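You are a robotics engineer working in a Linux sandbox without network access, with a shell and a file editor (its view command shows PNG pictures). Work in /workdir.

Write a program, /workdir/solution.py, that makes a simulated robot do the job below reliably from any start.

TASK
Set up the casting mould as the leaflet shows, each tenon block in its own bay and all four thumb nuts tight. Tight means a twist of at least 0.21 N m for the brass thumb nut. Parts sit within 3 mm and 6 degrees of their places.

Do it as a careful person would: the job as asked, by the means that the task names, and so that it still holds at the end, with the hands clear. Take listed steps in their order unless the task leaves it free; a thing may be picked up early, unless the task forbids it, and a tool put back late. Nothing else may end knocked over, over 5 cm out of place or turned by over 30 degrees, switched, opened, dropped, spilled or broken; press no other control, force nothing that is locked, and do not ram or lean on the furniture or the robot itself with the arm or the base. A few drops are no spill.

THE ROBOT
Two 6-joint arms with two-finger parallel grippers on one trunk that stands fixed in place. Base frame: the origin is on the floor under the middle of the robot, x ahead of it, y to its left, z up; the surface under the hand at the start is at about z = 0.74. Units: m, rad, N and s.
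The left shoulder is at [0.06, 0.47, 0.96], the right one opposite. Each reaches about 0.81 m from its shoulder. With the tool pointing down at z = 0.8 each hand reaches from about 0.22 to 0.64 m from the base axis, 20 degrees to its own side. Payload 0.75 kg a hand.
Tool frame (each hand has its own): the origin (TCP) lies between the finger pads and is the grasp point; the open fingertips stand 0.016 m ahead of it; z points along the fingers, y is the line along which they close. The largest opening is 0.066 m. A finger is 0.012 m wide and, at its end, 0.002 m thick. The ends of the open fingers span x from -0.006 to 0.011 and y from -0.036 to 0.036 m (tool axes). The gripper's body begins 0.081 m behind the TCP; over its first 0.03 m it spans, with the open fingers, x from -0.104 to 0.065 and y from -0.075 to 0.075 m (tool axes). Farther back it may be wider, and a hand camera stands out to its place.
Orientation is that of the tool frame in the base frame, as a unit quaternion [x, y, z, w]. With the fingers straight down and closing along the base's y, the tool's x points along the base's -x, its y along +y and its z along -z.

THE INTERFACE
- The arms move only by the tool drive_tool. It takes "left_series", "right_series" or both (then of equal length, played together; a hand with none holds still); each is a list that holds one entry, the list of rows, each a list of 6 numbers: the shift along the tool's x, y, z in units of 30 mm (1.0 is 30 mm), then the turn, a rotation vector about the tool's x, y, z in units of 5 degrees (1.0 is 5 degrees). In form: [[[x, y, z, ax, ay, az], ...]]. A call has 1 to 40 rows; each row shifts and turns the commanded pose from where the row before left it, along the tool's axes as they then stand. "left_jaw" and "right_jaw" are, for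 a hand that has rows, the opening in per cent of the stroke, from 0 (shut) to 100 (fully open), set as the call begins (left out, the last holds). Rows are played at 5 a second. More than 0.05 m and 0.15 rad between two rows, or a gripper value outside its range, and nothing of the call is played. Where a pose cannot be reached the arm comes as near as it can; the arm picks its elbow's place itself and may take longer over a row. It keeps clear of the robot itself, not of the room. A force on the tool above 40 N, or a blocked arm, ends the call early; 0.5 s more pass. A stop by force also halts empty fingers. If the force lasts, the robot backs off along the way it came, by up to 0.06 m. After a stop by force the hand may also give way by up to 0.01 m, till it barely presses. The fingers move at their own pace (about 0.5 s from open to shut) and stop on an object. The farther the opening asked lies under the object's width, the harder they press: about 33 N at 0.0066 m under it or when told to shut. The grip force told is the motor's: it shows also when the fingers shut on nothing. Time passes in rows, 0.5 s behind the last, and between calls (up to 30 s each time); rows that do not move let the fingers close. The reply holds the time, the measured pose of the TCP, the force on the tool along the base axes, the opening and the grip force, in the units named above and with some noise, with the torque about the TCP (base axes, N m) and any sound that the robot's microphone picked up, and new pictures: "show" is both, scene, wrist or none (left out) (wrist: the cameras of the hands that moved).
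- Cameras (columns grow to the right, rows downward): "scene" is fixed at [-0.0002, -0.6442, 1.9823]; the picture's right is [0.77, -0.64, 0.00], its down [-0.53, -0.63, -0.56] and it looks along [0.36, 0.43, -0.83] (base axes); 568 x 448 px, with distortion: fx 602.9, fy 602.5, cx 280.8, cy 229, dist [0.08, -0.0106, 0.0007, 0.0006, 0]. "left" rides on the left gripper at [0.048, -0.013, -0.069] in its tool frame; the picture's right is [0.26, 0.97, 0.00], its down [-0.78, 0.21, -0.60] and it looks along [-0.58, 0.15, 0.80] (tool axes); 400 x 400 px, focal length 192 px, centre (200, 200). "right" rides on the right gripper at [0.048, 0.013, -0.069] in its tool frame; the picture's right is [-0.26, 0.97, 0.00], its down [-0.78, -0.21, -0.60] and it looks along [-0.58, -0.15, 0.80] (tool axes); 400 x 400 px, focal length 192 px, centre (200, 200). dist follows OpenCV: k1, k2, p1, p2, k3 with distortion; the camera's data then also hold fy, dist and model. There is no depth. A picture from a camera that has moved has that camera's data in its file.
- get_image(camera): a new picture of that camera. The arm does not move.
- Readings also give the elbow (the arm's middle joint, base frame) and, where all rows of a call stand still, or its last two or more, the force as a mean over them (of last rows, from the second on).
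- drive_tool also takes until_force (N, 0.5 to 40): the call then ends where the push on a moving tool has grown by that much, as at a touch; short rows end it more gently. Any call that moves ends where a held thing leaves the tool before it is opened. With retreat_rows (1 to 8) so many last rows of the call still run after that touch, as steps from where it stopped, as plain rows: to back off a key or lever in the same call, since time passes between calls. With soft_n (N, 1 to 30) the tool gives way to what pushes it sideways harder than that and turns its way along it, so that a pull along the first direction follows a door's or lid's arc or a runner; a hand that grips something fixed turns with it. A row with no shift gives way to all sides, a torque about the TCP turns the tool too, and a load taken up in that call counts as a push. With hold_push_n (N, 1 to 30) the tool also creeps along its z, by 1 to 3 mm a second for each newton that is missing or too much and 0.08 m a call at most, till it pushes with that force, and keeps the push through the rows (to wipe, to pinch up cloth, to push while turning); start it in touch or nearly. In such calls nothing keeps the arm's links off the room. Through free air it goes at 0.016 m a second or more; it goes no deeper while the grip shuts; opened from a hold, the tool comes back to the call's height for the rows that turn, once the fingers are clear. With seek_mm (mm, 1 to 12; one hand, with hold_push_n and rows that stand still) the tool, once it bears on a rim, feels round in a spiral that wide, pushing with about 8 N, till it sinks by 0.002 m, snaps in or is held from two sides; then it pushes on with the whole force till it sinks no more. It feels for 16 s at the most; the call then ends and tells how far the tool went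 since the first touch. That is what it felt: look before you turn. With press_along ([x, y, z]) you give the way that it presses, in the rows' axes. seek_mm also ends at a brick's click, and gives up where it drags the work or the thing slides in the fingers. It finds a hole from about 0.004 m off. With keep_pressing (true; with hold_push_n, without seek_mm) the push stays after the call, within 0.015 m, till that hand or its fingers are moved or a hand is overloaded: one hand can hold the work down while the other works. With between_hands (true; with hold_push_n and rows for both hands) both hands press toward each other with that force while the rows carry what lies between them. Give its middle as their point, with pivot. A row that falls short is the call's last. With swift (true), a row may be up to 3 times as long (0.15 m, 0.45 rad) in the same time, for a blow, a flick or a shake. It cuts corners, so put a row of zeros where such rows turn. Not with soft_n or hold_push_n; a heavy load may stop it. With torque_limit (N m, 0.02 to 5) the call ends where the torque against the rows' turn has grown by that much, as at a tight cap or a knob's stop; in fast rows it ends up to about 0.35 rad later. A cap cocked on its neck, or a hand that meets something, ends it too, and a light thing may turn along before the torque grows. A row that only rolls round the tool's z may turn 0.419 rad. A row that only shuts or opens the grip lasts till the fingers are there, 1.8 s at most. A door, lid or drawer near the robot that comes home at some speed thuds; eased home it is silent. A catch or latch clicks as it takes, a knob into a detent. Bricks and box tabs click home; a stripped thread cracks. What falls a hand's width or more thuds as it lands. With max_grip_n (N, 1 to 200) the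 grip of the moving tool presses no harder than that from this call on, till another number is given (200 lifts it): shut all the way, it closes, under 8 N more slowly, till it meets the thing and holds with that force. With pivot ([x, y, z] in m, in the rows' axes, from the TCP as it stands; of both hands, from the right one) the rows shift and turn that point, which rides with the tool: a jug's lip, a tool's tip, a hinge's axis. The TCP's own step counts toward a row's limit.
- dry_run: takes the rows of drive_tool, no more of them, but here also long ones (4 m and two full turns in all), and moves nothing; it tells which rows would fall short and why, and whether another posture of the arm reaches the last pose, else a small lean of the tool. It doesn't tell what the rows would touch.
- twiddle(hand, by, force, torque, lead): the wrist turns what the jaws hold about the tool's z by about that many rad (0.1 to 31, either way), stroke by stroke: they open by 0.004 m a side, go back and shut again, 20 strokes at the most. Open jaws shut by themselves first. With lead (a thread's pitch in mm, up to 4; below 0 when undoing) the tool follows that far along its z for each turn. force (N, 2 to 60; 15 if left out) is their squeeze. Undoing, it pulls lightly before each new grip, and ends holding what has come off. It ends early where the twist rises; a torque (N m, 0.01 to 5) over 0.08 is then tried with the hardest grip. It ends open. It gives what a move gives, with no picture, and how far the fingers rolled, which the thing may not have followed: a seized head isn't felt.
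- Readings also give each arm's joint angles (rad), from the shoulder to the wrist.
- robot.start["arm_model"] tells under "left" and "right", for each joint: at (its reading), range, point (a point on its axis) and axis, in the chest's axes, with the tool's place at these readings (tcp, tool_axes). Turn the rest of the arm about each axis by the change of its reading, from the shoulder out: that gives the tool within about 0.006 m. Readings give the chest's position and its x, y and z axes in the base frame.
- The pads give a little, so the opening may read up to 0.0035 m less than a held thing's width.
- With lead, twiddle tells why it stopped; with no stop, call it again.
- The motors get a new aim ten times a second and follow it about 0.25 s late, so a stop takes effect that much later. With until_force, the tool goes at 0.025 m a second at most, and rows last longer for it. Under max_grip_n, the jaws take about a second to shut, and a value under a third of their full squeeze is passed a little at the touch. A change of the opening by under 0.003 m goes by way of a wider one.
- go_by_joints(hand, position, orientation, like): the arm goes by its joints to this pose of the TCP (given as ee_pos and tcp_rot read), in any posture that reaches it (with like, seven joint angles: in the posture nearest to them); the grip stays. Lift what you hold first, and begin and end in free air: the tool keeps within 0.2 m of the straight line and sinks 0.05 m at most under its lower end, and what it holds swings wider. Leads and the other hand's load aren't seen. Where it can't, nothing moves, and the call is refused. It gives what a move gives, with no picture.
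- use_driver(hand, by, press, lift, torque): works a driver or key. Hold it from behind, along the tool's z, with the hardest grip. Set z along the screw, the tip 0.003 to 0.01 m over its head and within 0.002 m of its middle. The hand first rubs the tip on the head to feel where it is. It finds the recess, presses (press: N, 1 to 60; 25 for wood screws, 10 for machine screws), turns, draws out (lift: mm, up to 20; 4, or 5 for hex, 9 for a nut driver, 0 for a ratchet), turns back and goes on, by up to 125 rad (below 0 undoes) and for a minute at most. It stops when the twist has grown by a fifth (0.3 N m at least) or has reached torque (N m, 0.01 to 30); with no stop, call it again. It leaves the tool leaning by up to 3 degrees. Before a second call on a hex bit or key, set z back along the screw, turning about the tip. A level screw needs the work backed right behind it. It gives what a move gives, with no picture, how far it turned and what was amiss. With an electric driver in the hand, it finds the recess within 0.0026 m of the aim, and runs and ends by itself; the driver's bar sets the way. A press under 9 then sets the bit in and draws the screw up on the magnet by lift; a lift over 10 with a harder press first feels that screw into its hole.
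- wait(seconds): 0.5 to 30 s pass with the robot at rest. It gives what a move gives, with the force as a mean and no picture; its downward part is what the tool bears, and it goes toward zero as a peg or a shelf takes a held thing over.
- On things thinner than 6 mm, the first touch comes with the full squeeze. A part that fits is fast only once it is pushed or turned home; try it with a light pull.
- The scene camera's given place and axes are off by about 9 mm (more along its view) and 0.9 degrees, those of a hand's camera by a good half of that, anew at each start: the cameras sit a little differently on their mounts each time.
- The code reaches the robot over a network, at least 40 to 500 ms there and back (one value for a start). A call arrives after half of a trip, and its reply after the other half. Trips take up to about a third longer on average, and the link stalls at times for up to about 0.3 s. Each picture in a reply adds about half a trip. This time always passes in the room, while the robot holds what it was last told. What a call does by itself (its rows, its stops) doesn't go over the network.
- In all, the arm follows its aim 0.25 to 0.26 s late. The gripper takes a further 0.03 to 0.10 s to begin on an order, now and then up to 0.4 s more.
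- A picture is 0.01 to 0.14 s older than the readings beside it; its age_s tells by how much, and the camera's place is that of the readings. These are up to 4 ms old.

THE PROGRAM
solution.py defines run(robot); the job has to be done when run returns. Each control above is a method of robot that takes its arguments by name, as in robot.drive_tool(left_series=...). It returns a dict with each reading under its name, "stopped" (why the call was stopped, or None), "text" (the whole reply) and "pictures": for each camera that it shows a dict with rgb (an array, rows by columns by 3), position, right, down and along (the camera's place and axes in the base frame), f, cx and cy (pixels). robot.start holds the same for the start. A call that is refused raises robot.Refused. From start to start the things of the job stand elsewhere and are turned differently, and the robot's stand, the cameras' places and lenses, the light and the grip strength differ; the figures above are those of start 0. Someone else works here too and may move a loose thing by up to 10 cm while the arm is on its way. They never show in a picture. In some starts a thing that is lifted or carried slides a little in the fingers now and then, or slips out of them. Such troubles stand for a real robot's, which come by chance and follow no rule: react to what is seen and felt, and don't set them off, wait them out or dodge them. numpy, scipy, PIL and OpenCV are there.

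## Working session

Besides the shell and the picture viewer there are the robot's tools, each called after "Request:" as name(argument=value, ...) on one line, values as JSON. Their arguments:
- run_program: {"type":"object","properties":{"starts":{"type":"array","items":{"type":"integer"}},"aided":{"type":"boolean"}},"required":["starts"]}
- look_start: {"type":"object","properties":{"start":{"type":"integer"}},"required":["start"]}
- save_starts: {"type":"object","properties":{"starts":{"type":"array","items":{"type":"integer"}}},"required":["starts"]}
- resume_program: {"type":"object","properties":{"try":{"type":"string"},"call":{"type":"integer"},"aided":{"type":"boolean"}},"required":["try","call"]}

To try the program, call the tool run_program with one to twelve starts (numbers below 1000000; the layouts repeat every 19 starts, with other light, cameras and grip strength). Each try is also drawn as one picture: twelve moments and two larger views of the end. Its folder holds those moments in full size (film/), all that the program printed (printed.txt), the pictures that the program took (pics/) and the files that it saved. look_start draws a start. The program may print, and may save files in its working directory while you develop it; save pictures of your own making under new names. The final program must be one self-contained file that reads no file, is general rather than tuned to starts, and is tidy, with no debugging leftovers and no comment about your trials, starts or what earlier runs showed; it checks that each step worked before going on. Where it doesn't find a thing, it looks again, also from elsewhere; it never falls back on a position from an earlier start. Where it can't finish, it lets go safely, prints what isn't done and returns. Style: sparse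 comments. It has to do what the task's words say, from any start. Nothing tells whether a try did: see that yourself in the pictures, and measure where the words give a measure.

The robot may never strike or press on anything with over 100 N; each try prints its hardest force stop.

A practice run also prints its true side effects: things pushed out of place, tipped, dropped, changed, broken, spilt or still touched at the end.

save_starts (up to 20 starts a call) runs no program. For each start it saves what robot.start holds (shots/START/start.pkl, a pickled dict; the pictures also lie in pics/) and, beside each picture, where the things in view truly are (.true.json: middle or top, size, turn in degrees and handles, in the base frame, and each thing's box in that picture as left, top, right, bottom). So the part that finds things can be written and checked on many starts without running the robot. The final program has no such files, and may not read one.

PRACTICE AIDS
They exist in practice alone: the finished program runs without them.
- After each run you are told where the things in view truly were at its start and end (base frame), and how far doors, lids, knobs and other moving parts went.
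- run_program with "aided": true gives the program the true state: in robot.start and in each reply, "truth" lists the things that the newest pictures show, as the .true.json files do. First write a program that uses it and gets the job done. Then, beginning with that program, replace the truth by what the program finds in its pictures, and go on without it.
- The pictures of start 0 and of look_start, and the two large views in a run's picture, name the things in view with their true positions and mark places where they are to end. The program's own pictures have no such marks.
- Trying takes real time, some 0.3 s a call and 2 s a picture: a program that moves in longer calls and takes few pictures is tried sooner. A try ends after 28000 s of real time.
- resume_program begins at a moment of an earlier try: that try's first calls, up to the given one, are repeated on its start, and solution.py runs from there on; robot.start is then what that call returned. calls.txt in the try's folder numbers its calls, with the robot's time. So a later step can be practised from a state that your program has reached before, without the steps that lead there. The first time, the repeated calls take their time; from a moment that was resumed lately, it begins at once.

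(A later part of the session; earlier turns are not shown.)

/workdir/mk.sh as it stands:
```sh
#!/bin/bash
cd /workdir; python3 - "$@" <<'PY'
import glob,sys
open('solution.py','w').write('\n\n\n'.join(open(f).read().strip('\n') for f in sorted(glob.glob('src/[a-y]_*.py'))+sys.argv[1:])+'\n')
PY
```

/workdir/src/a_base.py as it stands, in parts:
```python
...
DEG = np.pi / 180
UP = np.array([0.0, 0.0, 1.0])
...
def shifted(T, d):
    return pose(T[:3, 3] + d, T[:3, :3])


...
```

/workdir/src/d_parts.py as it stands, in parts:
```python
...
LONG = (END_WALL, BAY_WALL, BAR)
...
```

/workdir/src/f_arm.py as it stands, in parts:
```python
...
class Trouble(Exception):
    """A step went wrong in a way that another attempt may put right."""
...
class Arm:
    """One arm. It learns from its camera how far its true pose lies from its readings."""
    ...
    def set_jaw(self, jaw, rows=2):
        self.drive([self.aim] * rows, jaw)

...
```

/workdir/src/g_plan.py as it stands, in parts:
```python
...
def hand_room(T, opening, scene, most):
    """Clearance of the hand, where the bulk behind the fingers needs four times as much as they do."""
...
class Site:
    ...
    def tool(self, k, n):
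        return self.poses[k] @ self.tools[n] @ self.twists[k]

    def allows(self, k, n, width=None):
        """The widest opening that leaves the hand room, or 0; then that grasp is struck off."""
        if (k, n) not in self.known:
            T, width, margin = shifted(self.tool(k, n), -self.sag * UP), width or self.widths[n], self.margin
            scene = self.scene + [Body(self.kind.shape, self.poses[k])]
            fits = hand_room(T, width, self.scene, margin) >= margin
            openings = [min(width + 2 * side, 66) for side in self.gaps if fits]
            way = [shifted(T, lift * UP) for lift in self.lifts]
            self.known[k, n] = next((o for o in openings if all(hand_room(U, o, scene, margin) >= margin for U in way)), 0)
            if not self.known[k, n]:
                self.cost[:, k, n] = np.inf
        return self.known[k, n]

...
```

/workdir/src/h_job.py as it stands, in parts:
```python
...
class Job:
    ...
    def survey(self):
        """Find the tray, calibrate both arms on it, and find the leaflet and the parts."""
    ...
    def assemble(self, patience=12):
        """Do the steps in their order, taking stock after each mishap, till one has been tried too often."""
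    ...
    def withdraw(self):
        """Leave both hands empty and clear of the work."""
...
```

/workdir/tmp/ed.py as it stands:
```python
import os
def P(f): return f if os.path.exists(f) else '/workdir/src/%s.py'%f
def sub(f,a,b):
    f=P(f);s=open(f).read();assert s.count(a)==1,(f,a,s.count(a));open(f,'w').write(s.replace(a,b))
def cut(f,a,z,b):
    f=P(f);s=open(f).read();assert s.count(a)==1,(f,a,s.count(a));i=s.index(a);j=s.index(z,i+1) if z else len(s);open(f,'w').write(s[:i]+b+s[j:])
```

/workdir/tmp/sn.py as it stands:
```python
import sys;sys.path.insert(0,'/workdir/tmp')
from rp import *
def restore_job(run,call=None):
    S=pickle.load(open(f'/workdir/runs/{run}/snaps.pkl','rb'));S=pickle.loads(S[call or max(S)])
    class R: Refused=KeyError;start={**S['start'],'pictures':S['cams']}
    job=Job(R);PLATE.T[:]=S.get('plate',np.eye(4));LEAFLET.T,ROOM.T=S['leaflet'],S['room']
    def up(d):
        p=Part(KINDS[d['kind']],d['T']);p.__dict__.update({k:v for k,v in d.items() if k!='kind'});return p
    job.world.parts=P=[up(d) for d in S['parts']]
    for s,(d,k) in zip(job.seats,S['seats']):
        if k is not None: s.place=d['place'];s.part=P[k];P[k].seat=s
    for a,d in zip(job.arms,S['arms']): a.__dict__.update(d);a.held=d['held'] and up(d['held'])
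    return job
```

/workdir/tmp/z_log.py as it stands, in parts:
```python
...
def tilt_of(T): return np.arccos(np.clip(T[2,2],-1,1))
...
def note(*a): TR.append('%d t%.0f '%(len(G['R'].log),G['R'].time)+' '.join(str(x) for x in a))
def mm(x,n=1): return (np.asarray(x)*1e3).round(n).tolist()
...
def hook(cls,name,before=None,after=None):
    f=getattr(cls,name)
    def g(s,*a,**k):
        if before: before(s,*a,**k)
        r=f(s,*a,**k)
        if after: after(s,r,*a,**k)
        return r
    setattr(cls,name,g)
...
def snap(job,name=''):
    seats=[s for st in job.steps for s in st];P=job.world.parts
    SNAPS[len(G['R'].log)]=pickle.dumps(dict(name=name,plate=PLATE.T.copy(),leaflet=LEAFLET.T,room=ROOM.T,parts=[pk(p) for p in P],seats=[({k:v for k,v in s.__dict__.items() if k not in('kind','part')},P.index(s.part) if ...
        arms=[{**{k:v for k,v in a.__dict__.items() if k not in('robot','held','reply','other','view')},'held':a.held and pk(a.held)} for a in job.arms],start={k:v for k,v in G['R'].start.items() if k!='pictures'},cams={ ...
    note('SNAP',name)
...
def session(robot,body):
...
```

```bash
cd /workdir/tmp; python3 - <<'EOF'
from ed import *
sub('g_plan','''            way = [shifted(T, lift * UP) for lift in self.lifts]
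            self.known[k, n] = next((o for o in openings if all(hand_room(U, o, scene, margin) >= margin for U in way)), 0)
''','''            self.known[k, n] = next((opening for opening in openings if all(
                hand_room(shifted(T, lift * UP), opening, scene, margin) >= margin for lift in self.lifts)), 0)
''')
sub('g_plan','The widest opening that leaves the hand room, or 0;','The widest opening that leaves the hand room on its way down, or 0;')
EOF
cat > x_drop2.py <<'EOF'
G['cap']=2300
_move,_follow=Job.move,Arm.follow
def move(job,arm,end,jaw=None):
    G['carry']=bool(arm.held) and G.pop('fresh',False)
    try: return _move(job,arm,end,jaw)
    finally: G['carry']=False
def follow(arm,path,jaw=None,**k):
    rng=G['rng']
    if G.get('carry') and arm.held and arm.held.kind in LONG and len(path)>=4 and G['drops'][arm.held.kind]<2 and G['R'].time<1600 and rng.random()<0.4:
        G['carry']=False;G['drops'][arm.held.kind]+=1
        n=int(round(len(path)*max(0,rng.uniform(-0.1,0.6))))
        if n: _follow(arm,path[:n],jaw,**k)
        T=arm.tool()@arm.grip;note('DROP',arm.held.kind.name,mm(T[:3,3],0))
        arm.set_jaw(min(66,arm.width+12),2);arm.set_jaw(0,2)
        raise Trouble('dropped for practice')
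    return _follow(arm,path,jaw,**k)
Job.move,Arm.follow=move,follow
hook(Job,'take',after=lambda *a:G.update(fresh=True))
hook(World,'review',after=lambda s,r,v,P=None:P and note(' reviewed',P[0].kind.name,P[0] in s.parts,mm(P[0].T[:3,3],0),'tilt%.0f fit%.2f'%(tilt_of(P[0].T)/DEG,P[0].fit),len(v)))
def body(job):
    G['rng']=np.random.default_rng(int(abs(sum(job.robot.start['left_ee_pos']))*1e5)+int(job.robot.start['pictures']['left']['rgb'].sum()%1000));G['drops']=collections.Counter()
    job.survey()
    job.to_do0=job.to_do
    job.to_do=lambda:[t for t in job.to_do0() if t[0]==job.fill and not t[1].kind.is_round]
    job.assemble()
    snap(job,'end')
    job.withdraw()
def run(robot): session(robot,body)
EOF
cd /workdir; ./mk.sh tmp/z_log.py tmp/x_drop2.py; python3 -c "import solution"; cp -r src src_043
```

```text
(no output)
```

Request:
run_program(starts=[2090,2092,2094,2095,2096,2097,2098,2099,2100,2101,2103,2105], aided=true)

```text
start 2090: the program ran to its end; ended at 748 s after 336 calls; force stops 0; side effects: none; picture: runs/043_start2090/film.png
truly, at the start (base frame, m): red tenon block middle [0.364, -0.402, 0.756], turned -94.0 degrees; green tenon block middle [0.306, -0.285, 0.756], turned -5.0 degrees; blue tenon block middle [0.551, -0.379, 0.762], turned -38.0 degrees; yellow end wall middle [0.691, 0.346, 0.763], turned -97.0 degrees; yellow end wall middle [0.628, 0.277, 0.775], turned -90.0 degrees; white bay wall middle [0.397, 0.277, 0.773], turned -90.0 degrees; white bay wall middle [0.442, 0.277, 0.773], turned -90.0 degrees; white bay wall middle [0.487, 0.277, 0.773], turned -90.0 degrees; white bay wall middle [0.532, 0.277, 0.773], turned -90.0 degrees; aluminium clamp bar middle [0.51, -0.127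, 0.768], turned -90.0 degrees; aluminium clamp bar middle [0.51, -0.183, 0.768], turned -90.0 degrees; thick red washer middle [0.54, -0.438, 0.744], turned -108.0 degrees; thick red washer middle [0.581, -0.305, 0.756], turned -110.0 degrees; thick red washer middle [0.729, -0.251, 0.744], turned -62.0 degrees; thick red washer middle [0.754, -0.343, 0.744], turned -60.0 degrees; brass thumb nut middle [0.686, -0.32, 0.748], turned -171.0 degrees
truly, at the end (base frame, m): red tenon block middle [0.449, 0.069, 0.785], turned 90.0 degrees; green tenon block middle [0.496, 0.069, 0.785], turned -90.0 degrees; blue tenon block middle [0.542, 0.068, 0.785], turned 90.0 degrees; yellow end wall middle [0.495, -0.061, 0.792], turned 180.0 degrees; aluminium clamp bar middle [0.51, -0.127, 0.768], turned -90.0 degrees; aluminium clamp bar middle [0.51, -0.183, 0.768], turned -90.0 degrees; thick red washer middle [0.54, -0.438, 0.744], turned -108.0 degrees; thick red washer middle [0.581, -0.305, 0.756], turned -110.0 degrees; thick red washer middle [0.729, -0.251, 0.744], turned -62.0 degrees; thick red washer middle [0.754, -0.343, 0.744], turned -60.0 degrees; brass thumb nut middle [0.686, -0.32, 0.748], turned -171.0 degrees; brass thumb nut middle [0.438, -0.229, 0.76], turned 28.0 degrees; brass thumb nut middle [0.334, 0.11, 0.748], turned -132.0 degrees; brass thumb nut middle [0.317, -0.01, 0.748], turned 73.0 degrees
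seated 4 stages [0, 0, 0, 0] troubles 12 cpu 197

start 2092: the program ran to its end; ended at 1440 s after 581 calls; force stops 0; side effects: none; picture: runs/043_start2092/film.png
truly, at the start (base frame, m): red tenon block middle [0.401, -0.195, 0.768], turned 93.0 degrees; green tenon block middle [0.46, -0.172, 0.768], turned -60.0 degrees; blue tenon block middle [0.701, -0.173, 0.756], turned -110.0 degrees; yellow end wall middle [0.581, 0.377, 0.775], turned -90.0 degrees; yellow end wall middle [0.629, 0.462, 0.775], turned -91.0 degrees; white bay wall middle [0.397, 0.377, 0.773], turned -90.0 degrees; white bay wall middle [0.442, 0.377, 0.773], turned -90.0 degrees; white bay wall middle [0.487, 0.377, 0.773], turned -90.0 degrees; white bay wall middle [0.532, 0.377, 0.773], turned -90.0 degrees; aluminium clamp bar middle [0.51, -0.027, 0.768], turned -90.0 degrees; aluminium clamp bar middle [0.562, -0.277, 0.746], turned 88.0 degrees; thick red washer middle [0.327, -0.14, 0.744], turned 8.0 degrees; thick red washer middle [0.539, -0.065, 0.756], turned -103.0 degrees; thick red washer middle [0.417, -0.097, 0.756], turned -11.0 degrees; thick red washer middle [0.564, -0.188, 0.756], turned -40.0 degrees; brass thumb nut middle [0.359, -0.024, 0.751], turned 128.0 degrees
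truly, at the end (base frame, m): red tenon block middle [0.45, 0.169, 0.785], turned 90.0 degrees; green tenon block middle [0.494, 0.168, 0.785], turned -90.0 degrees; blue tenon block middle [0.542, 0.169, 0.785], turned 90.0 degrees; yellow end wall middle [0.627, 0.209, 0.771], turned -90.0 degrees; yellow end wall middle [0.495, 0.039, 0.792], turned 180.0 degrees; white bay wall middle [0.397, 0.377, 0.773], turned -90.0 degrees; white bay wall middle [0.442, 0.377, 0.773], turned -90.0 degrees; white bay wall middle [0.488, 0.379, 0.773], turned -90.0 degrees; white bay wall middle [0.27, -0.078, 0.761], turned 60.0 degrees; aluminium clamp bar middle [0.51, -0.027, 0.768], turned -90.0 degrees; aluminium clamp bar middle [0.562, -0.277, 0.746], turned 88.0 degrees; thick red washer middle [0.327, -0.14, 0.744], turned 8.0 degrees; thick red washer middle [0.539, -0.065, 0.756], turned -103.0 degrees; thick red washer middle [0.417, -0.097, 0.756], turned -11.0 degrees; thick red washer middle [0.564, -0.188, 0.756], turned -40.0 degrees; brass thumb nut middle [0.363, -0.3, 0.748], turned 67.0 degrees
seated 4 stages [0, 0, 0, 0] troubles 18 cpu 529

start 2094: the program ran to its end; ended at 1135 s after 642 calls; force stops 0; side effects: none; picture: runs/043_start2094/film.png
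truly, at the start (base frame, m): red tenon block middle [0.35, -0.262, 0.756], turned 158.0 degrees; green tenon block middle [0.425, -0.238, 0.768], turned -82.0 degrees; blue tenon block middle [0.561, -0.252, 0.768], turned -113.0 degrees; yellow end wall middle [0.631, 0.277, 0.775], turned -90.0 degrees; yellow end wall middle [0.678, 0.277, 0.775], turned -90.0 degrees; white bay wall middle [0.447, 0.277, 0.773], turned -90.0 degrees; white bay wall middle [0.492, 0.277, 0.773], turned -90.0 degrees; white bay wall middle [0.537, 0.277, 0.773], turned -90.0 degrees; white bay wall middle [0.582, 0.277, 0.773], turned -90.0 degrees; aluminium clamp bar middle [0.56, -0.127, 0.768], turned -90.0 degrees; aluminium clamp bar middle [0.665, -0.415, 0.746], turned -85.0 degrees; thick red washer middle [0.411, -0.355, 0.75], turned -130.0 degrees; thick red washer middle [0.326, -0.161, 0.744], turned 98.0 degrees; thick red washer middle [0.534, -0.173, 0.756], turned -130.0 degrees; thick red washer middle [0.337, 0.018, 0.744], turned 109.0 degrees; brass thumb nut middle [0.734, -0.262, 0.748], turned -41.0 degrees
truly, at the end (base frame, m): green tenon block middle [0.545, 0.068, 0.785], turned -90.0 degrees; blue tenon block middle [0.591, 0.067, 0.785], turned -90.0 degrees; yellow end wall middle [0.544, -0.062, 0.792], turned 180.0 degrees; yellow end wall middle [0.545, 0.104, 0.792], turned 0.0 degrees; white bay wall middle [0.613, 0.021, 0.795], turned -90.0 degrees; white bay wall middle [0.476, 0.022, 0.795], turned -90.0 degrees; white bay wall middle [0.521, 0.022, 0.795], turned -90.0 degrees; white bay wall middle [0.568, 0.021, 0.795], turned -90.0 degrees; aluminium clamp bar middle [0.545, -0.02, 0.822], turned -90.0 degrees; aluminium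 clamp bar middle [0.545, 0.064, 0.822], turned -90.0 degrees; thick red washer middle [0.41, -0.355, 0.75], turned -129.0 degrees; thick red washer middle [0.326, -0.161, 0.744], turned 98.0 degrees; thick red washer middle [0.534, -0.173, 0.756], turned -130.0 degrees; thick red washer middle [0.337, 0.018, 0.744], turned 109.0 degrees; brass thumb nut middle [0.734, -0.262, 0.748], turned -41.0 degrees; brass thumb nut middle [0.621, -0.314, 0.76], turned -91.0 degrees
seated 11 stages [0, 0, 0, 0] troubles 5 cpu 130

start 2095: the program ran to its end; ended at 1442 s after 698 calls; force stops 0; side effects: none; picture: runs/043_start2095/film.png
truly, at the start (base frame, m): red tenon block middle [0.424, -0.304, 0.756], turned 106.0 degrees; green tenon block middle [0.602, -0.299, 0.756], turned -129.0 degrees; blue tenon block middle [0.569, -0.199, 0.768], turned -168.0 degrees; yellow end wall middle [0.673, 0.186, 0.763], turned -93.0 degrees; yellow end wall middle [0.702, 0.443, 0.763], turned 69.0 degrees; white bay wall middle [0.397, 0.377, 0.773], turned -90.0 degrees; white bay wall middle [0.442, 0.377, 0.773], turned -90.0 degrees; white bay wall middle [0.487, 0.377, 0.773], turned -90.0 degrees; white bay wall middle [0.532, 0.377, 0.773], turned -90.0 degrees; aluminium clamp bar middle [0.268, -0.085, 0.746], turned 164.0 degrees; aluminium clamp bar middle [0.51, -0.083, 0.768], turned -90.0 degrees; thick red washer middle [0.498, -0.126, 0.756], turned -110.0 degrees; thick red washer middle [0.632, -0.234, 0.756], turned 160.0 degrees; thick red washer middle [0.724, -0.197, 0.744], turned -12.0 degrees; thick red washer middle [0.542, -0.269, 0.744], turned -44.0 degrees; brass thumb nut middle [0.32, -0.263, 0.748], turned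 -111.0 degrees
truly, at the end (base frame, m): red tenon block middle [0.449, 0.168, 0.785], turned 90.0 degrees; green tenon block middle [0.495, 0.169, 0.785], turned -91.0 degrees; blue tenon block middle [0.542, 0.168, 0.785], turned 90.0 degrees; yellow end wall middle [0.495, 0.205, 0.792], turned 0.0 degrees; yellow end wall middle [0.495, 0.039, 0.792], turned -180.0 degrees; white bay wall middle [0.564, 0.122, 0.795], turned 90.0 degrees; white bay wall middle [0.472, 0.121, 0.795], turned 90.0 degrees; white bay wall middle [0.426, 0.122, 0.795], turned -90.0 degrees; white bay wall middle [0.518, 0.122, 0.795], turned -90.0 degrees; aluminium clamp bar middle [0.496, 0.079, 0.822], turned -90.0 degrees; aluminium clamp bar middle [0.495, 0.164, 0.822], turned 90.0 degrees; thick red washer middle [0.498, -0.126, 0.756], turned -110.0 degrees; thick red washer middle [0.632, -0.234, 0.756], turned 160.0 degrees; thick red washer middle [0.724, -0.197, 0.744], turned -12.0 degrees; thick red washer middle [0.542, -0.269, 0.744], turned -44.0 degrees; brass thumb nut middle [0.32, -0.263, 0.748], turned -111.0 degrees
seated 11 stages [0, 0, 0, 0] troubles 5 cpu 310

start 2096: the program ran to its end; ended at 1184 s after 622 calls; force stops 0; side effects: none; picture: runs/043_start2096/film.png
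truly, at the start (base frame, m): red tenon block middle [0.333, -0.305, 0.756], turned 85.0 degrees; green tenon block middle [0.519, -0.177, 0.768], turned -40.0 degrees; blue tenon block middle [0.718, -0.184, 0.756], turned -59.0 degrees; yellow end wall middle [0.581, 0.327, 0.775], turned -90.0 degrees; yellow end wall middle [0.628, 0.327, 0.775], turned -90.0 degrees; white bay wall middle [0.397, 0.327, 0.773], turned -90.0 degrees; white bay wall middle [0.442, 0.327, 0.773], turned -90.0 degrees; white bay wall middle [0.487, 0.327, 0.773], turned -90.0 degrees; white bay wall middle [0.532, 0.327, 0.773], turned -90.0 degrees; aluminium clamp bar middle [0.51, -0.077, 0.768], turned -90.0 degrees; aluminium clamp bar middle [0.641, -0.397, 0.746], turned 96.0 degrees; thick red washer middle [0.376, -0.36, 0.744], turned 57.0 degrees; thick red washer middle [0.592, -0.14, 0.756], turned -158.0 degrees; thick red washer middle [0.229, -0.018, 0.744], turned -112.0 degrees; thick red washer middle [0.335, -0.225, 0.744], turned 11.0 degrees; brass thumb nut middle [0.445, -0.291, 0.76], turned 128.0 degrees
truly, at the end (base frame, m): red tenon block middle [0.451, 0.118, 0.785], turned 89.0 degrees; green tenon block middle [0.496, 0.117, 0.785], turned 89.0 degrees; blue tenon block middle [0.541, 0.118, 0.785], turned 89.0 degrees; yellow end wall middle [0.494, -0.012, 0.792], turned 179.0 degrees; yellow end wall middle [0.497, 0.154, 0.792], turned 179.0 degrees; white bay wall middle [0.565, 0.07, 0.795], turned -91.0 degrees; white bay wall middle [0.519, 0.071, 0.795], turned 89.0 degrees; white bay wall middle [0.473, 0.071, 0.795], turned -91.0 degrees; white bay wall middle [0.427, 0.071, 0.795], turned 89.0 degrees; aluminium clamp bar middle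 [0.495, 0.029, 0.822], turned -91.0 degrees; aluminium clamp bar middle [0.495, 0.114, 0.822], turned -91.0 degrees; thick red washer middle [0.376, -0.36, 0.744], turned 57.0 degrees; thick red washer middle [0.592, -0.14, 0.756], turned -159.0 degrees; thick red washer middle [0.229, -0.018, 0.744], turned -112.0 degrees; thick red washer middle [0.335, -0.225, 0.744], turned 11.0 degrees; brass thumb nut middle [0.445, -0.291, 0.76], turned 128.0 degrees
seated 11 stages [0, 0, 0, 0] troubles 4 cpu 126

start 2097: the program ran to its end; ended at 1213 s after 629 calls; force stops 0; side effects: none; picture: runs/043_start2097/film.png
truly, at the start (base frame, m): red tenon block middle [0.378, -0.036, 0.756], turned 110.0 degrees; green tenon block middle [0.738, -0.293, 0.756], turned -76.0 degrees; blue tenon block middle [0.373, -0.219, 0.756], turned -4.0 degrees; yellow end wall middle [0.631, 0.277, 0.775], turned -90.0 degrees; yellow end wall middle [0.678, 0.277, 0.775], turned -90.0 degrees; white bay wall middle [0.447, 0.277, 0.773], turned -90.0 degrees; white bay wall middle [0.492, 0.277, 0.773], turned -90.0 degrees; white bay wall middle [0.537, 0.277, 0.773], turned -90.0 degrees; white bay wall middle [0.582, 0.277, 0.773], turned -90.0 degrees; aluminium clamp bar middle [0.56, -0.127, 0.768], turned -90.0 degrees; aluminium clamp bar middle [0.56, -0.183, 0.768], turned -90.0 degrees; thick red washer middle [0.504, -0.446, 0.744], turned 161.0 degrees; thick red washer middle [0.338, -0.346, 0.744], turned -175.0 degrees; thick red washer middle [0.599, -0.268, 0.756], turned 48.0 degrees; thick red washer middle [0.537, -0.387, 0.744], turned 57.0 degrees; brass thumb nut middle [0.372, -0.142, 0.748], turned 172.0 degrees
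truly, at the end (base frame, m): red tenon block middle [0.499, 0.069, 0.785], turned 91.0 degrees; green tenon block middle [0.545, 0.068, 0.785], turned -90.0 degrees; blue tenon block middle [0.591, 0.069, 0.785], turned 90.0 degrees; yellow end wall middle [0.544, -0.061, 0.792], turned -180.0 degrees; yellow end wall middle [0.544, 0.105, 0.792], turned 0.0 degrees; white bay wall middle [0.521, 0.022, 0.795], turned -90.0 degrees; white bay wall middle [0.475, 0.022, 0.795], turned 90.0 degrees; white bay wall middle [0.568, 0.023, 0.795], turned -90.0 degrees; white bay wall middle [0.614, 0.022, 0.795], turned -90.0 degrees; aluminium clamp bar middle [0.544, -0.019, 0.822], turned -90.0 degrees; aluminium clamp bar middle [0.544, 0.065, 0.822], turned 90.0 degrees; thick red washer middle [0.504, -0.446, 0.744], turned 161.0 degrees; thick red washer middle [0.338, -0.346, 0.744], turned -175.0 degrees; thick red washer middle [0.599, -0.268, 0.756], turned 48.0 degrees; thick red washer middle [0.537, -0.387, 0.744], turned 57.0 degrees; brass thumb nut middle [0.368, -0.14, 0.748], turned -164.0 degrees
seated 11 stages [0, 0, 0, 0] troubles 6 cpu 243

start 2098: the program ran to its end; ended at 2180 s after 1022 calls; force stops 0; side effects: none; picture: runs/043_start2098/film.png
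truly, at the start (base frame, m): red tenon block middle [0.695, -0.321, 0.756], turned 145.0 degrees; green tenon block middle [0.581, -0.399, 0.756], turned -26.0 degrees; blue tenon block middle [0.336, -0.163, 0.756], turned 73.0 degrees; yellow end wall middle [0.581, 0.277, 0.775], turned -90.0 degrees; yellow end wall middle [0.628, 0.277, 0.775], turned -90.0 degrees; white bay wall middle [0.397, 0.277, 0.773], turned -90.0 degrees; white bay wall middle [0.442, 0.277, 0.773], turned -90.0 degrees; white bay wall middle [0.487, 0.277, 0.773], turned -90.0 degrees; white bay wall middle [0.532, 0.277, 0.773], turned -90.0 degrees; aluminium clamp bar middle [0.365, -0.242, 0.758], turned -91.0 degrees; aluminium clamp bar middle [0.51, -0.183, 0.768], turned -90.0 degrees; thick red washer middle [0.633, -0.442, 0.744], turned -23.0 degrees; thick red washer middle [0.463, -0.351, 0.756], turned 115.0 degrees; thick red washer middle [0.355, -0.304, 0.744], turned -109.0 degrees; thick red washer middle [0.331, -0.403, 0.744], turned -161.0 degrees; brass thumb nut middle [0.524, -0.395, 0.748], turned 117.0 degrees
truly, at the end (base frame, m): red tenon block middle [0.45, 0.068, 0.785], turned 90.0 degrees; green tenon block middle [0.496, 0.068, 0.785], turned 90.0 degrees; blue tenon block middle [0.541, 0.069, 0.785], turned -91.0 degrees; yellow end wall middle [0.496, 0.104, 0.792], turned 0.0 degrees; yellow end wall middle [0.495, -0.062, 0.792], turned 0.0 degrees; white bay wall middle [0.427, 0.022, 0.795], turned -91.0 degrees; white bay wall middle [0.473, 0.021, 0.795], turned -90.0 degrees; white bay wall middle [0.519, 0.021, 0.795], turned -90.0 degrees; white bay wall middle [0.565, 0.021, 0.795], turned -90.0 degrees; aluminium clamp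 bar middle [0.495, 0.064, 0.822], turned 90.0 degrees; aluminium clamp bar middle [0.495, -0.02, 0.822], turned -90.0 degrees; thick red washer middle [0.633, -0.442, 0.744], turned -23.0 degrees; thick red washer middle [0.463, -0.351, 0.756], turned 115.0 degrees; thick red washer middle [0.355, -0.304, 0.744], turned -109.0 degrees; thick red washer middle [0.331, -0.403, 0.744], turned -161.0 degrees; brass thumb nut middle [0.524, -0.395, 0.748], turned 117.0 degrees
seated 11 stages [0, 0, 0, 0] troubles 9 cpu 401

start 2099: the program ran to its end; ended at 2106 s after 914 calls; force stops 0; side effects: none; picture: runs/043_start2099/film.png
truly, at the start (base frame, m): red tenon block middle [0.498, -0.389, 0.756], turned 122.0 degrees; green tenon block middle [0.354, -0.167, 0.756], turned -18.0 degrees; blue tenon block middle [0.553, -0.26, 0.768], turned -25.0 degrees; yellow end wall middle [0.631, 0.277, 0.775], turned -90.0 degrees; yellow end wall middle [0.678, 0.277, 0.775], turned -90.0 degrees; white bay wall middle [0.447, 0.277, 0.773], turned -90.0 degrees; white bay wall middle [0.492, 0.277, 0.773], turned -90.0 degrees; white bay wall middle [0.537, 0.277, 0.773], turned -90.0 degrees; white bay wall middle [0.582, 0.277, 0.773], turned -90.0 degrees; aluminium clamp bar middle [0.56, -0.127, 0.768], turned -90.0 degrees; aluminium clamp bar middle [0.56, -0.183, 0.768], turned -90.0 degrees; thick red washer middle [0.616, -0.266, 0.756], turned -166.0 degrees; thick red washer middle [0.65, -0.429, 0.744], turned -178.0 degrees; thick red washer middle [0.619, -0.355, 0.756], turned 3.0 degrees; thick red washer middle [0.704, -0.418, 0.744], turned -29.0 degrees; brass thumb nut middle [0.76, -0.331, 0.748], turned 38.0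 degrees
truly, at the end (base frame, m): red tenon block middle [0.5, 0.068, 0.785], turned -90.0 degrees; green tenon block middle [0.545, 0.068, 0.785], turned 90.0 degrees; blue tenon block middle [0.591, 0.068, 0.785], turned 89.0 degrees; yellow end wall middle [0.545, -0.061, 0.792], turned 180.0 degrees; yellow end wall middle [0.545, 0.105, 0.792], turned 0.0 degrees; white bay wall middle [0.477, 0.022, 0.795], turned -90.0 degrees; white bay wall middle [0.614, 0.022, 0.795], turned -90.0 degrees; white bay wall middle [0.568, 0.022, 0.795], turned -90.0 degrees; white bay wall middle [0.522, 0.022, 0.795], turned -90.0 degrees; aluminium clamp bar middle [0.544, 0.063, 0.822], turned 90.0 degrees; aluminium clamp bar middle [0.546, -0.021, 0.822], turned -90.0 degrees; thick red washer middle [0.616, -0.266, 0.756], turned -166.0 degrees; thick red washer middle [0.65, -0.429, 0.744], turned -178.0 degrees; thick red washer middle [0.619, -0.355, 0.756], turned 3.0 degrees; thick red washer middle [0.704, -0.418, 0.744], turned -29.0 degrees; brass thumb nut middle [0.76, -0.331, 0.748], turned 38.0 degrees
seated 11 stages [0, 0, 0, 0] troubles 5 cpu 442

start 2100: the program ran to its end; ended at 1368 s after 613 calls; force stops 0; side effects: none; picture: runs/043_start2100/film.png
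truly, at the start (base frame, m): red tenon block middle [0.719, -0.271, 0.756], turned -163.0 degrees; green tenon block middle [0.378, -0.359, 0.756], turned 37.0 degrees; blue tenon block middle [0.319, -0.12, 0.756], turned 165.0 degrees; yellow end wall middle [0.581, 0.327, 0.775], turned -90.0 degrees; yellow end wall middle [0.628, 0.327, 0.775], turned -90.0 degrees; white bay wall middle [0.397, 0.327, 0.773], turned -90.0 degrees; white bay wall middle [0.442, 0.327, 0.773], turned -90.0 degrees; white bay wall middle [0.487, 0.327, 0.773], turned -90.0 degrees; white bay wall middle [0.532, 0.327, 0.773], turned -90.0 degrees; aluminium clamp bar middle [0.51, -0.077, 0.768], turned -90.0 degrees; aluminium clamp bar middle [0.51, -0.133, 0.768], turned -90.0 degrees; thick red washer middle [0.608, -0.4, 0.744], turned -130.0 degrees; thick red washer middle [0.578, -0.211, 0.756], turned 169.0 degrees; thick red washer middle [0.298, -0.27, 0.744], turned 107.0 degrees; thick red washer middle [0.251, -0.007, 0.744], turned 161.0 degrees; brass thumb nut middle [0.588, -0.323, 0.755], turned -179.0 degrees
truly, at the end (base frame, m): red tenon block middle [0.449, 0.118, 0.785], turned -90.0 degrees; green tenon block middle [0.496, 0.118, 0.785], turned 90.0 degrees; blue tenon block middle [0.542, 0.118, 0.785], turned -91.0 degrees; yellow end wall middle [0.495, -0.011, 0.792], turned 180.0 degrees; yellow end wall middle [0.496, 0.155, 0.792], turned 0.0 degrees; white bay wall middle [0.518, 0.071, 0.795], turned 90.0 degrees; white bay wall middle [0.427, 0.071, 0.795], turned -90.0 degrees; white bay wall middle [0.564, 0.071, 0.795], turned -90.0 degrees; white bay wall middle [0.472, 0.071, 0.795], turned -90.0 degrees; aluminium clamp bar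 middle [0.514, -0.049, 0.758], turned -90.0 degrees; aluminium clamp bar middle [0.494, 0.114, 0.822], turned 90.0 degrees; thick red washer middle [0.608, -0.4, 0.744], turned -130.0 degrees; thick red washer middle [0.578, -0.211, 0.756], turned 169.0 degrees; thick red washer middle [0.298, -0.27, 0.744], turned 107.0 degrees; thick red washer middle [0.251, -0.007, 0.744], turned 161.0 degrees; brass thumb nut middle [0.588, -0.323, 0.755], turned -179.0 degrees
seated 10 stages [0, 0, 0, 0] troubles 13 cpu 230

start 2101: the program ran to its end; ended at 1061 s after 610 calls; force stops 0; side effects: none; picture: runs/043_start2101/film.png
truly, at the start (base frame, m): red tenon block middle [0.534, -0.243, 0.768], turned -61.0 degrees; green tenon block middle [0.366, -0.164, 0.756], turned -8.0 degrees; blue tenon block middle [0.456, -0.249, 0.768], turned -7.0 degrees; yellow end wall middle [0.631, 0.277, 0.775], turned -90.0 degrees; yellow end wall middle [0.678, 0.277, 0.775], turned -90.0 degrees; white bay wall middle [0.447, 0.277, 0.773], turned -90.0 degrees; white bay wall middle [0.492, 0.277, 0.773], turned -90.0 degrees; white bay wall middle [0.537, 0.277, 0.773], turned -90.0 degrees; white bay wall middle [0.582, 0.277, 0.773], turned -90.0 degrees; aluminium clamp bar middle [0.56, -0.127, 0.768], turned -90.0 degrees; aluminium clamp bar middle [0.56, -0.183, 0.768], turned -90.0 degrees; thick red washer middle [0.61, -0.418, 0.744], turned 44.0 degrees; thick red washer middle [0.603, -0.225, 0.756], turned 40.0 degrees; thick red washer middle [0.411, -0.181, 0.751], turned 90.0 degrees; brass thumb nut middle [0.711, -0.383, 0.748], turned 50.0 degrees; brass thumb nut middle [0.393, -0.271, 0.748], turned 46.0 degrees
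truly, at the end (base frame, m): red tenon block middle [0.5, 0.068, 0.785], turned 90.0 degrees; green tenon block middle [0.546, 0.068, 0.785], turned 90.0 degrees; blue tenon block middle [0.592, 0.068, 0.785], turned 90.0 degrees; yellow end wall middle [0.545, -0.061, 0.792], turned 180.0 degrees; yellow end wall middle [0.545, 0.104, 0.792], turned 0.0 degrees; white bay wall middle [0.614, 0.021, 0.795], turned -90.0 degrees; white bay wall middle [0.568, 0.022, 0.795], turned -90.0 degrees; white bay wall middle [0.476, 0.022, 0.795], turned -90.0 degrees; white bay wall middle [0.522, 0.021, 0.795], turned -90.0 degrees; aluminium clamp bar middle [0.545, -0.02, 0.822], turned -90.0 degrees; aluminium clamp bar middle [0.545, 0.063, 0.822], turned 90.0 degrees; thick red washer middle [0.61, -0.418, 0.744], turned 44.0 degrees; thick red washer middle [0.603, -0.225, 0.756], turned 40.0 degrees; thick red washer middle [0.515, -0.436, 0.744], turned 92.0 degrees; thick red washer middle [0.411, -0.181, 0.751], turned 90.0 degrees; brass thumb nut middle [0.711, -0.383, 0.748], turned 50.0 degrees
seated 11 stages [0, 0, 0, 0] troubles 4 cpu 133

start 2103: the program ran to its end; ended at 1882 s after 1032 calls; force stops 0; side effects: none; picture: runs/043_start2103/film.png
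truly, at the start (base frame, m): red tenon block middle [0.713, -0.224, 0.756], turned -160.0 degrees; green tenon block middle [0.54, -0.23, 0.768], turned 176.0 degrees; blue tenon block middle [0.318, -0.261, 0.756], turned -46.0 degrees; yellow end wall middle [0.581, 0.327, 0.775], turned -90.0 degrees; yellow end wall middle [0.628, 0.327, 0.775], turned -90.0 degrees; white bay wall middle [0.397, 0.327, 0.773], turned -90.0 degrees; white bay wall middle [0.442, 0.327, 0.773], turned -90.0 degrees; white bay wall middle [0.487, 0.327, 0.773], turned -90.0 degrees; white bay wall middle [0.532, 0.327, 0.773], turned -90.0 degrees; aluminium clamp bar middle [0.51, -0.077, 0.768], turned -90.0 degrees; aluminium clamp bar middle [0.51, -0.133, 0.768], turned -90.0 degrees; thick red washer middle [0.432, -0.316, 0.751], turned 36.0 degrees; thick red washer middle [0.614, -0.297, 0.756], turned 99.0 degrees; thick red washer middle [0.53, -0.35, 0.744], turned 48.0 degrees; thick red washer middle [0.356, -0.026, 0.744], turned -29.0 degrees; brass thumb nut middle [0.338, -0.091, 0.748], turned 36.0 degrees
truly, at the end (base frame, m): red tenon block middle [0.449, 0.119, 0.785], turned 89.0 degrees; green tenon block middle [0.495, 0.119, 0.785], turned -90.0 degrees; blue tenon block middle [0.541, 0.118, 0.785], turned 90.0 degrees; yellow end wall middle [0.495, 0.155, 0.792], turned 0.0 degrees; yellow end wall middle [0.495, -0.011, 0.792], turned 180.0 degrees; white bay wall middle [0.472, 0.072, 0.795], turned -90.0 degrees; white bay wall middle [0.426, 0.072, 0.795], turned 90.0 degrees; white bay wall middle [0.518, 0.072, 0.795], turned -90.0 degrees; white bay wall middle [0.564, 0.072, 0.795], turned -90.0 degrees; aluminium clamp bar middle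 [0.495, 0.114, 0.822], turned -90.0 degrees; aluminium clamp bar middle [0.495, 0.03, 0.822], turned -90.0 degrees; thick red washer middle [0.432, -0.317, 0.75], turned 37.0 degrees; thick red washer middle [0.614, -0.297, 0.756], turned 99.0 degrees; thick red washer middle [0.53, -0.35, 0.744], turned 48.0 degrees; thick red washer middle [0.356, -0.026, 0.744], turned -29.0 degrees; brass thumb nut middle [0.338, -0.091, 0.748], turned 36.0 degrees
seated 11 stages [0, 0, 0, 0] troubles 12 cpu 253

start 2105: the program ran to its end; ended at 1653 s after 726 calls; force stops 0; side effects: none; picture: runs/043_start2105/film.png
truly, at the start (base frame, m): red tenon block middle [0.331, -0.261, 0.756], turned 15.0 degrees; green tenon block middle [0.59, -0.303, 0.756], turned -156.0 degrees; blue tenon block middle [0.446, -0.281, 0.762], turned 124.0 degrees; yellow end wall middle [0.581, 0.377, 0.775], turned -90.0 degrees; yellow end wall middle [0.628, 0.377, 0.775], turned -90.0 degrees; white bay wall middle [0.397, 0.377, 0.773], turned -90.0 degrees; white bay wall middle [0.442, 0.377, 0.773], turned -90.0 degrees; white bay wall middle [0.487, 0.377, 0.773], turned -90.0 degrees; white bay wall middle [0.532, 0.377, 0.773], turned -90.0 degrees; aluminium clamp bar middle [0.51, -0.027, 0.768], turned -90.0 degrees; aluminium clamp bar middle [0.51, -0.083, 0.768], turned -90.0 degrees; thick red washer middle [0.584, -0.253, 0.756], turned -2.0 degrees; thick red washer middle [0.627, -0.185, 0.756], turned 145.0 degrees; thick red washer middle [0.446, -0.19, 0.756], turned 170.0 degrees; thick red washer middle [0.409, -0.149, 0.756], turned -40.0 degrees; brass thumb nut middle [0.68, -0.155, 0.748], turned -165.0 degrees
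truly, at the end (base frame, m): red tenon block middle [0.449, 0.169, 0.785], turned 90.0 degrees; green tenon block middle [0.494, 0.169, 0.785], turned -90.0 degrees; blue tenon block middle [0.54, 0.17, 0.785], turned -90.0 degrees; yellow end wall middle [0.495, 0.205, 0.792], turned 0.0 degrees; yellow end wall middle [0.494, 0.039, 0.792], turned 180.0 degrees; white bay wall middle [0.472, 0.122, 0.795], turned -90.0 degrees; white bay wall middle [0.564, 0.121, 0.795], turned 90.0 degrees; white bay wall middle [0.518, 0.122, 0.795], turned -90.0 degrees; white bay wall middle [0.426, 0.122, 0.795], turned -90.0 degrees; aluminium clamp bar middle [0.496, 0.165, 0.822], turned -90.0 degrees; aluminium clamp bar middle [0.494, 0.081, 0.822], turned 90.0 degrees; thick red washer middle [0.584, -0.253, 0.756], turned -2.0 degrees; thick red washer middle [0.627, -0.185, 0.756], turned 145.0 degrees; thick red washer middle [0.446, -0.19, 0.756], turned 170.0 degrees; thick red washer middle [0.409, -0.149, 0.756], turned -40.0 degrees; brass thumb nut middle [0.68, -0.155, 0.748], turned -165.0 degrees
seated 11 stages [0, 0, 0, 0] troubles 6 cpu 318
```

```bash
cd /workdir && ls runs | tail -15 && cat tmp/tr.sh && cat mk.sh && wc -l src/*.py
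```

```text
042_start1911
042_start1913
042_start1915
043_start2090
043_start2092
043_start2094
043_start2095
043_start2096
043_start2097
043_start2098
043_start2099
043_start2100
043_start2101
043_start2103
043_start2105
#!/bin/bash
# tr.sh run from to
awk -v a=$2 -v b=$3 '$1+0>=a && $1+0<=b' /workdir/runs/$1/trace.txt | sed 's/, /,/g; s/ t[0-9]* / /; s/\.0,/,/g; s/\.0\]/]/g' | cut -c1-${4:-190}
#!/bin/bash
cd /workdir; python3 - "$@" <<'PY'
import glob,sys
open('solution.py','w').write('\n\n\n'.join(open(f).read().strip('\n') for f in sorted(glob.glob('src/[a-y]_*.py'))+sys.argv[1:])+'\n')
PY
    88 src/a_base.py
   156 src/b_shapes.py
   276 src/c_vision.py
   223 src/d_parts.py
   529 src/e_world.py
   322 src/f_arm.py
   488 src/g_plan.py
   773 src/h_job.py
     8 src/i_run.py
  2863 total
```

```bash
cd /workdir && ls runs/043_start2090 && wc -l runs/043_start2090/printed.txt && tail -c 5000 runs/043_start2090/printed.txt
```

```text
calls.txt
film
film.png
log.pkl
pics
printed.txt
snaps.pkl
solution.py
trace.txt
1 runs/043_start2090/printed.txt
seated 4 stages [0, 0, 0, 0] troubles 12 cpu 197
```

```bash
cd /workdir && wc -l runs/043_start2090/trace.txt && grep -v "drive_tool\|get_image" runs/043_start2090/trace.txt | sed 's/, /,/g' | cut -c1-200 | tail -90
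```

```text
216 runs/043_start2090/trace.txt
210 t400  look#45 cam [0.47] dr [0.1] pl [-0.1,-0.4,-0.1]
213 t404  look#46 cam [0.5] dr [0.3] pl [-0.1,-0.4,-0.1]
215 t406  look#47 cam [0.45] dr [0.3] pl [-0.1,-0.4,-0.1]
215 t406  reviewed end wall True [226.0,322.0,-4.0] tilt90 fit0.58 3
215 t406 TROUBLE no end wall is found within reach
215 t406 recover
218 t413  look#48 cam [0.56] dr [0.2] pl [-0.3,-0.1,-0.0]
221 t421  look#49 cam [0.53] dr [0.3] pl [-0.1,-0.1,-0.1]
221 t421 SNAP end wall at (0,83) mm on the plate
223 t435  look#50 cam [0.48] dr [0.1] pl [-0.1,-0.1,-0.1]
225 t438  look#51 cam [0.51] dr [0.2] pl [-0.1,-0.1,-0.1]
227 t440  look#52 cam [0.49] dr [0.5] pl [-0.1,-0.1,-0.1]
227 t440  reviewed end wall True [226.0,322.0,-4.0] tilt90 fit0.58 3
227 t440 TROUBLE no end wall is found within reach
227 t440 recover
230 t448  look#53 cam [0.56] dr [0.3] pl [-0.2,0.0,0.0]
233 t455  look#54 cam [0.53] dr [0.5] pl [-0.1,-0.0,-0.1]
233 t455 SNAP end wall at (0,83) mm on the plate
235 t470  look#55 cam [0.49] dr [0.1] pl [-0.1,-0.0,-0.1]
237 t472  look#56 cam [0.5] dr [0.2] pl [-0.1,-0.0,-0.1]
240 t476  look#57 cam [0.49] dr [0.4] pl [-0.1,-0.0,-0.1]
240 t476  reviewed end wall True [226.0,322.0,-4.0] tilt90 fit0.58 3
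240 t476 TROUBLE no end wall is found within reach
240 t476 recover
243 t484  look#58 cam [0.57] dr [0.2] pl [-0.3,-0.1,0.0]
246 t491  look#59 cam [0.52] dr [0.3] pl [-0.1,-0.1,-0.1]
246 t491 SNAP end wall at (0,83) mm on the plate
248 t506  look#60 cam [0.49] dr [0.2] pl [-0.1,-0.1,-0.1]
250 t508  look#61 cam [0.52] dr [0.4] pl [-0.1,-0.1,-0.1]
252 t510  look#62 cam [0.44] dr [0.4] pl [-0.1,-0.1,-0.1]
252 t510  reviewed end wall True [226.0,322.0,-4.0] tilt90 fit0.57 3
252 t510 TROUBLE no end wall is found within reach
252 t510 recover
255 t518  look#63 cam [0.56] dr [0.1] pl [-0.3,0.2,0.0]
259 t527  look#64 cam [0.52] dr [0.3] pl [-0.1,0.0,-0.1]
259 t527 SNAP end wall at (0,83) mm on the plate
261 t541  look#65 cam [0.5] dr [0.2] pl [-0.1,0.0,-0.1]
263 t544  look#66 cam [0.51] dr [0.4] pl [-0.1,0.0,-0.1]
265 t546  look#67 cam [0.49] dr [0.4] pl [-0.1,0.0,-0.1]
265 t546  reviewed end wall True [226.0,322.0,-4.0] tilt90 fit0.57 3
265 t546 TROUBLE no end wall is found within reach
265 t546 recover
268 t554  look#68 cam [0.56] dr [0.2] pl [-0.3,0.1,0.0]
272 t562  look#69 cam [0.53] dr [0.5] pl [-0.1,-0.1,-0.1]
272 t562 SNAP end wall at (0,83) mm on the plate
274 t577  look#70 cam [0.48] dr [0.1] pl [-0.1,-0.1,-0.1]
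276 t580  look#71 cam [0.5] dr [0.2] pl [-0.1,-0.1,-0.1]
278 t582  look#72 cam [0.46] dr [0.3] pl [-0.1,-0.1,-0.1]
278 t582  reviewed end wall True [226.0,322.0,-4.0] tilt90 fit0.57 3
278 t582 TROUBLE no end wall is found within reach
278 t582 recover
281 t589  look#73 cam [0.56] dr [0.3] pl [-0.3,0.1,0.0]
284 t597  look#74 cam [0.53] dr [0.4] pl [-0.2,-0.2,-0.1]
284 t597 SNAP end wall at (0,83) mm on the plate
286 t615  look#75 cam [0.49] dr [0.1] pl [-0.2,-0.2,-0.1]
288 t617  look#76 cam [0.51] dr [0.2] pl [-0.2,-0.2,-0.1]
290 t619  look#77 cam [0.46] dr [0.3] pl [-0.2,-0.2,-0.1]
290 t619  reviewed end wall True [226.0,322.0,-4.0] tilt90 fit0.58 3
290 t619 TROUBLE no end wall is found within reach
290 t619 recover
293 t627  look#78 cam [0.56] dr [0.2] pl [-0.3,0.1,0.0]
296 t634  look#79 cam [0.53] dr [0.4] pl [-0.1,-0.0,-0.1]
296 t634 SNAP end wall at (0,83) mm on the plate
299 t651  look#80 cam [0.48] dr [0.1] pl [-0.1,-0.0,-0.1]
301 t654  look#81 cam [0.51] dr [0.2] pl [-0.1,-0.0,-0.1]
303 t656  look#82 cam [0.45] dr [0.3] pl [-0.1,-0.0,-0.1]
303 t656  reviewed end wall True [226.0,322.0,-4.0] tilt90 fit0.58 3
303 t656 TROUBLE no end wall is found within reach
303 t656 recover
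306 t664  look#83 cam [0.56] dr [0.3] pl [-0.3,-0.1,0.0]
310 t672  look#84 cam [0.52] dr [0.5] pl [-0.1,-0.1,-0.1]
310 t672 SNAP end wall at (0,83) mm on the plate
312 t691  look#85 cam [0.48] dr [0.2] pl [-0.1,-0.1,-0.1]
314 t693  look#86 cam [0.52] dr [0.3] pl [-0.1,-0.1,-0.1]
316 t695  look#87 cam [0.49] dr [0.2] pl [-0.1,-0.1,-0.1]
316 t695  reviewed end wall True [226.0,322.0,-4.0] tilt90 fit0.58 3
316 t695 TROUBLE no end wall is found within reach
316 t695 recover
319 t702  look#88 cam [0.56] dr [0.3] pl [-0.3,-0.1,0.0]
322 t709  look#89 cam [0.53] dr [0.3] pl [-0.1,-0.1,-0.1]
322 t709 SNAP end wall at (0,83) mm on the plate
324 t723  look#90 cam [0.47] dr [0.2] pl [-0.1,-0.1,-0.1]
326 t726  look#91 cam [0.5] dr [0.3] pl [-0.1,-0.1,-0.1]
329 t729  look#92 cam [0.44] dr [0.4] pl [-0.1,-0.1,-0.1]
329 t729  reviewed end wall True [226.0,322.0,-4.0] tilt90 fit0.57 3
329 t729 TROUBLE no end wall is found within reach
329 t729 recover
332 t736  look#93 cam [0.55] dr [0.3] pl [-0.3,0.1,0.0]
335 t744  look#94 cam [0.52] dr [0.3] pl [-0.1,-0.1,-0.1]
335 t744 SNAP end
```

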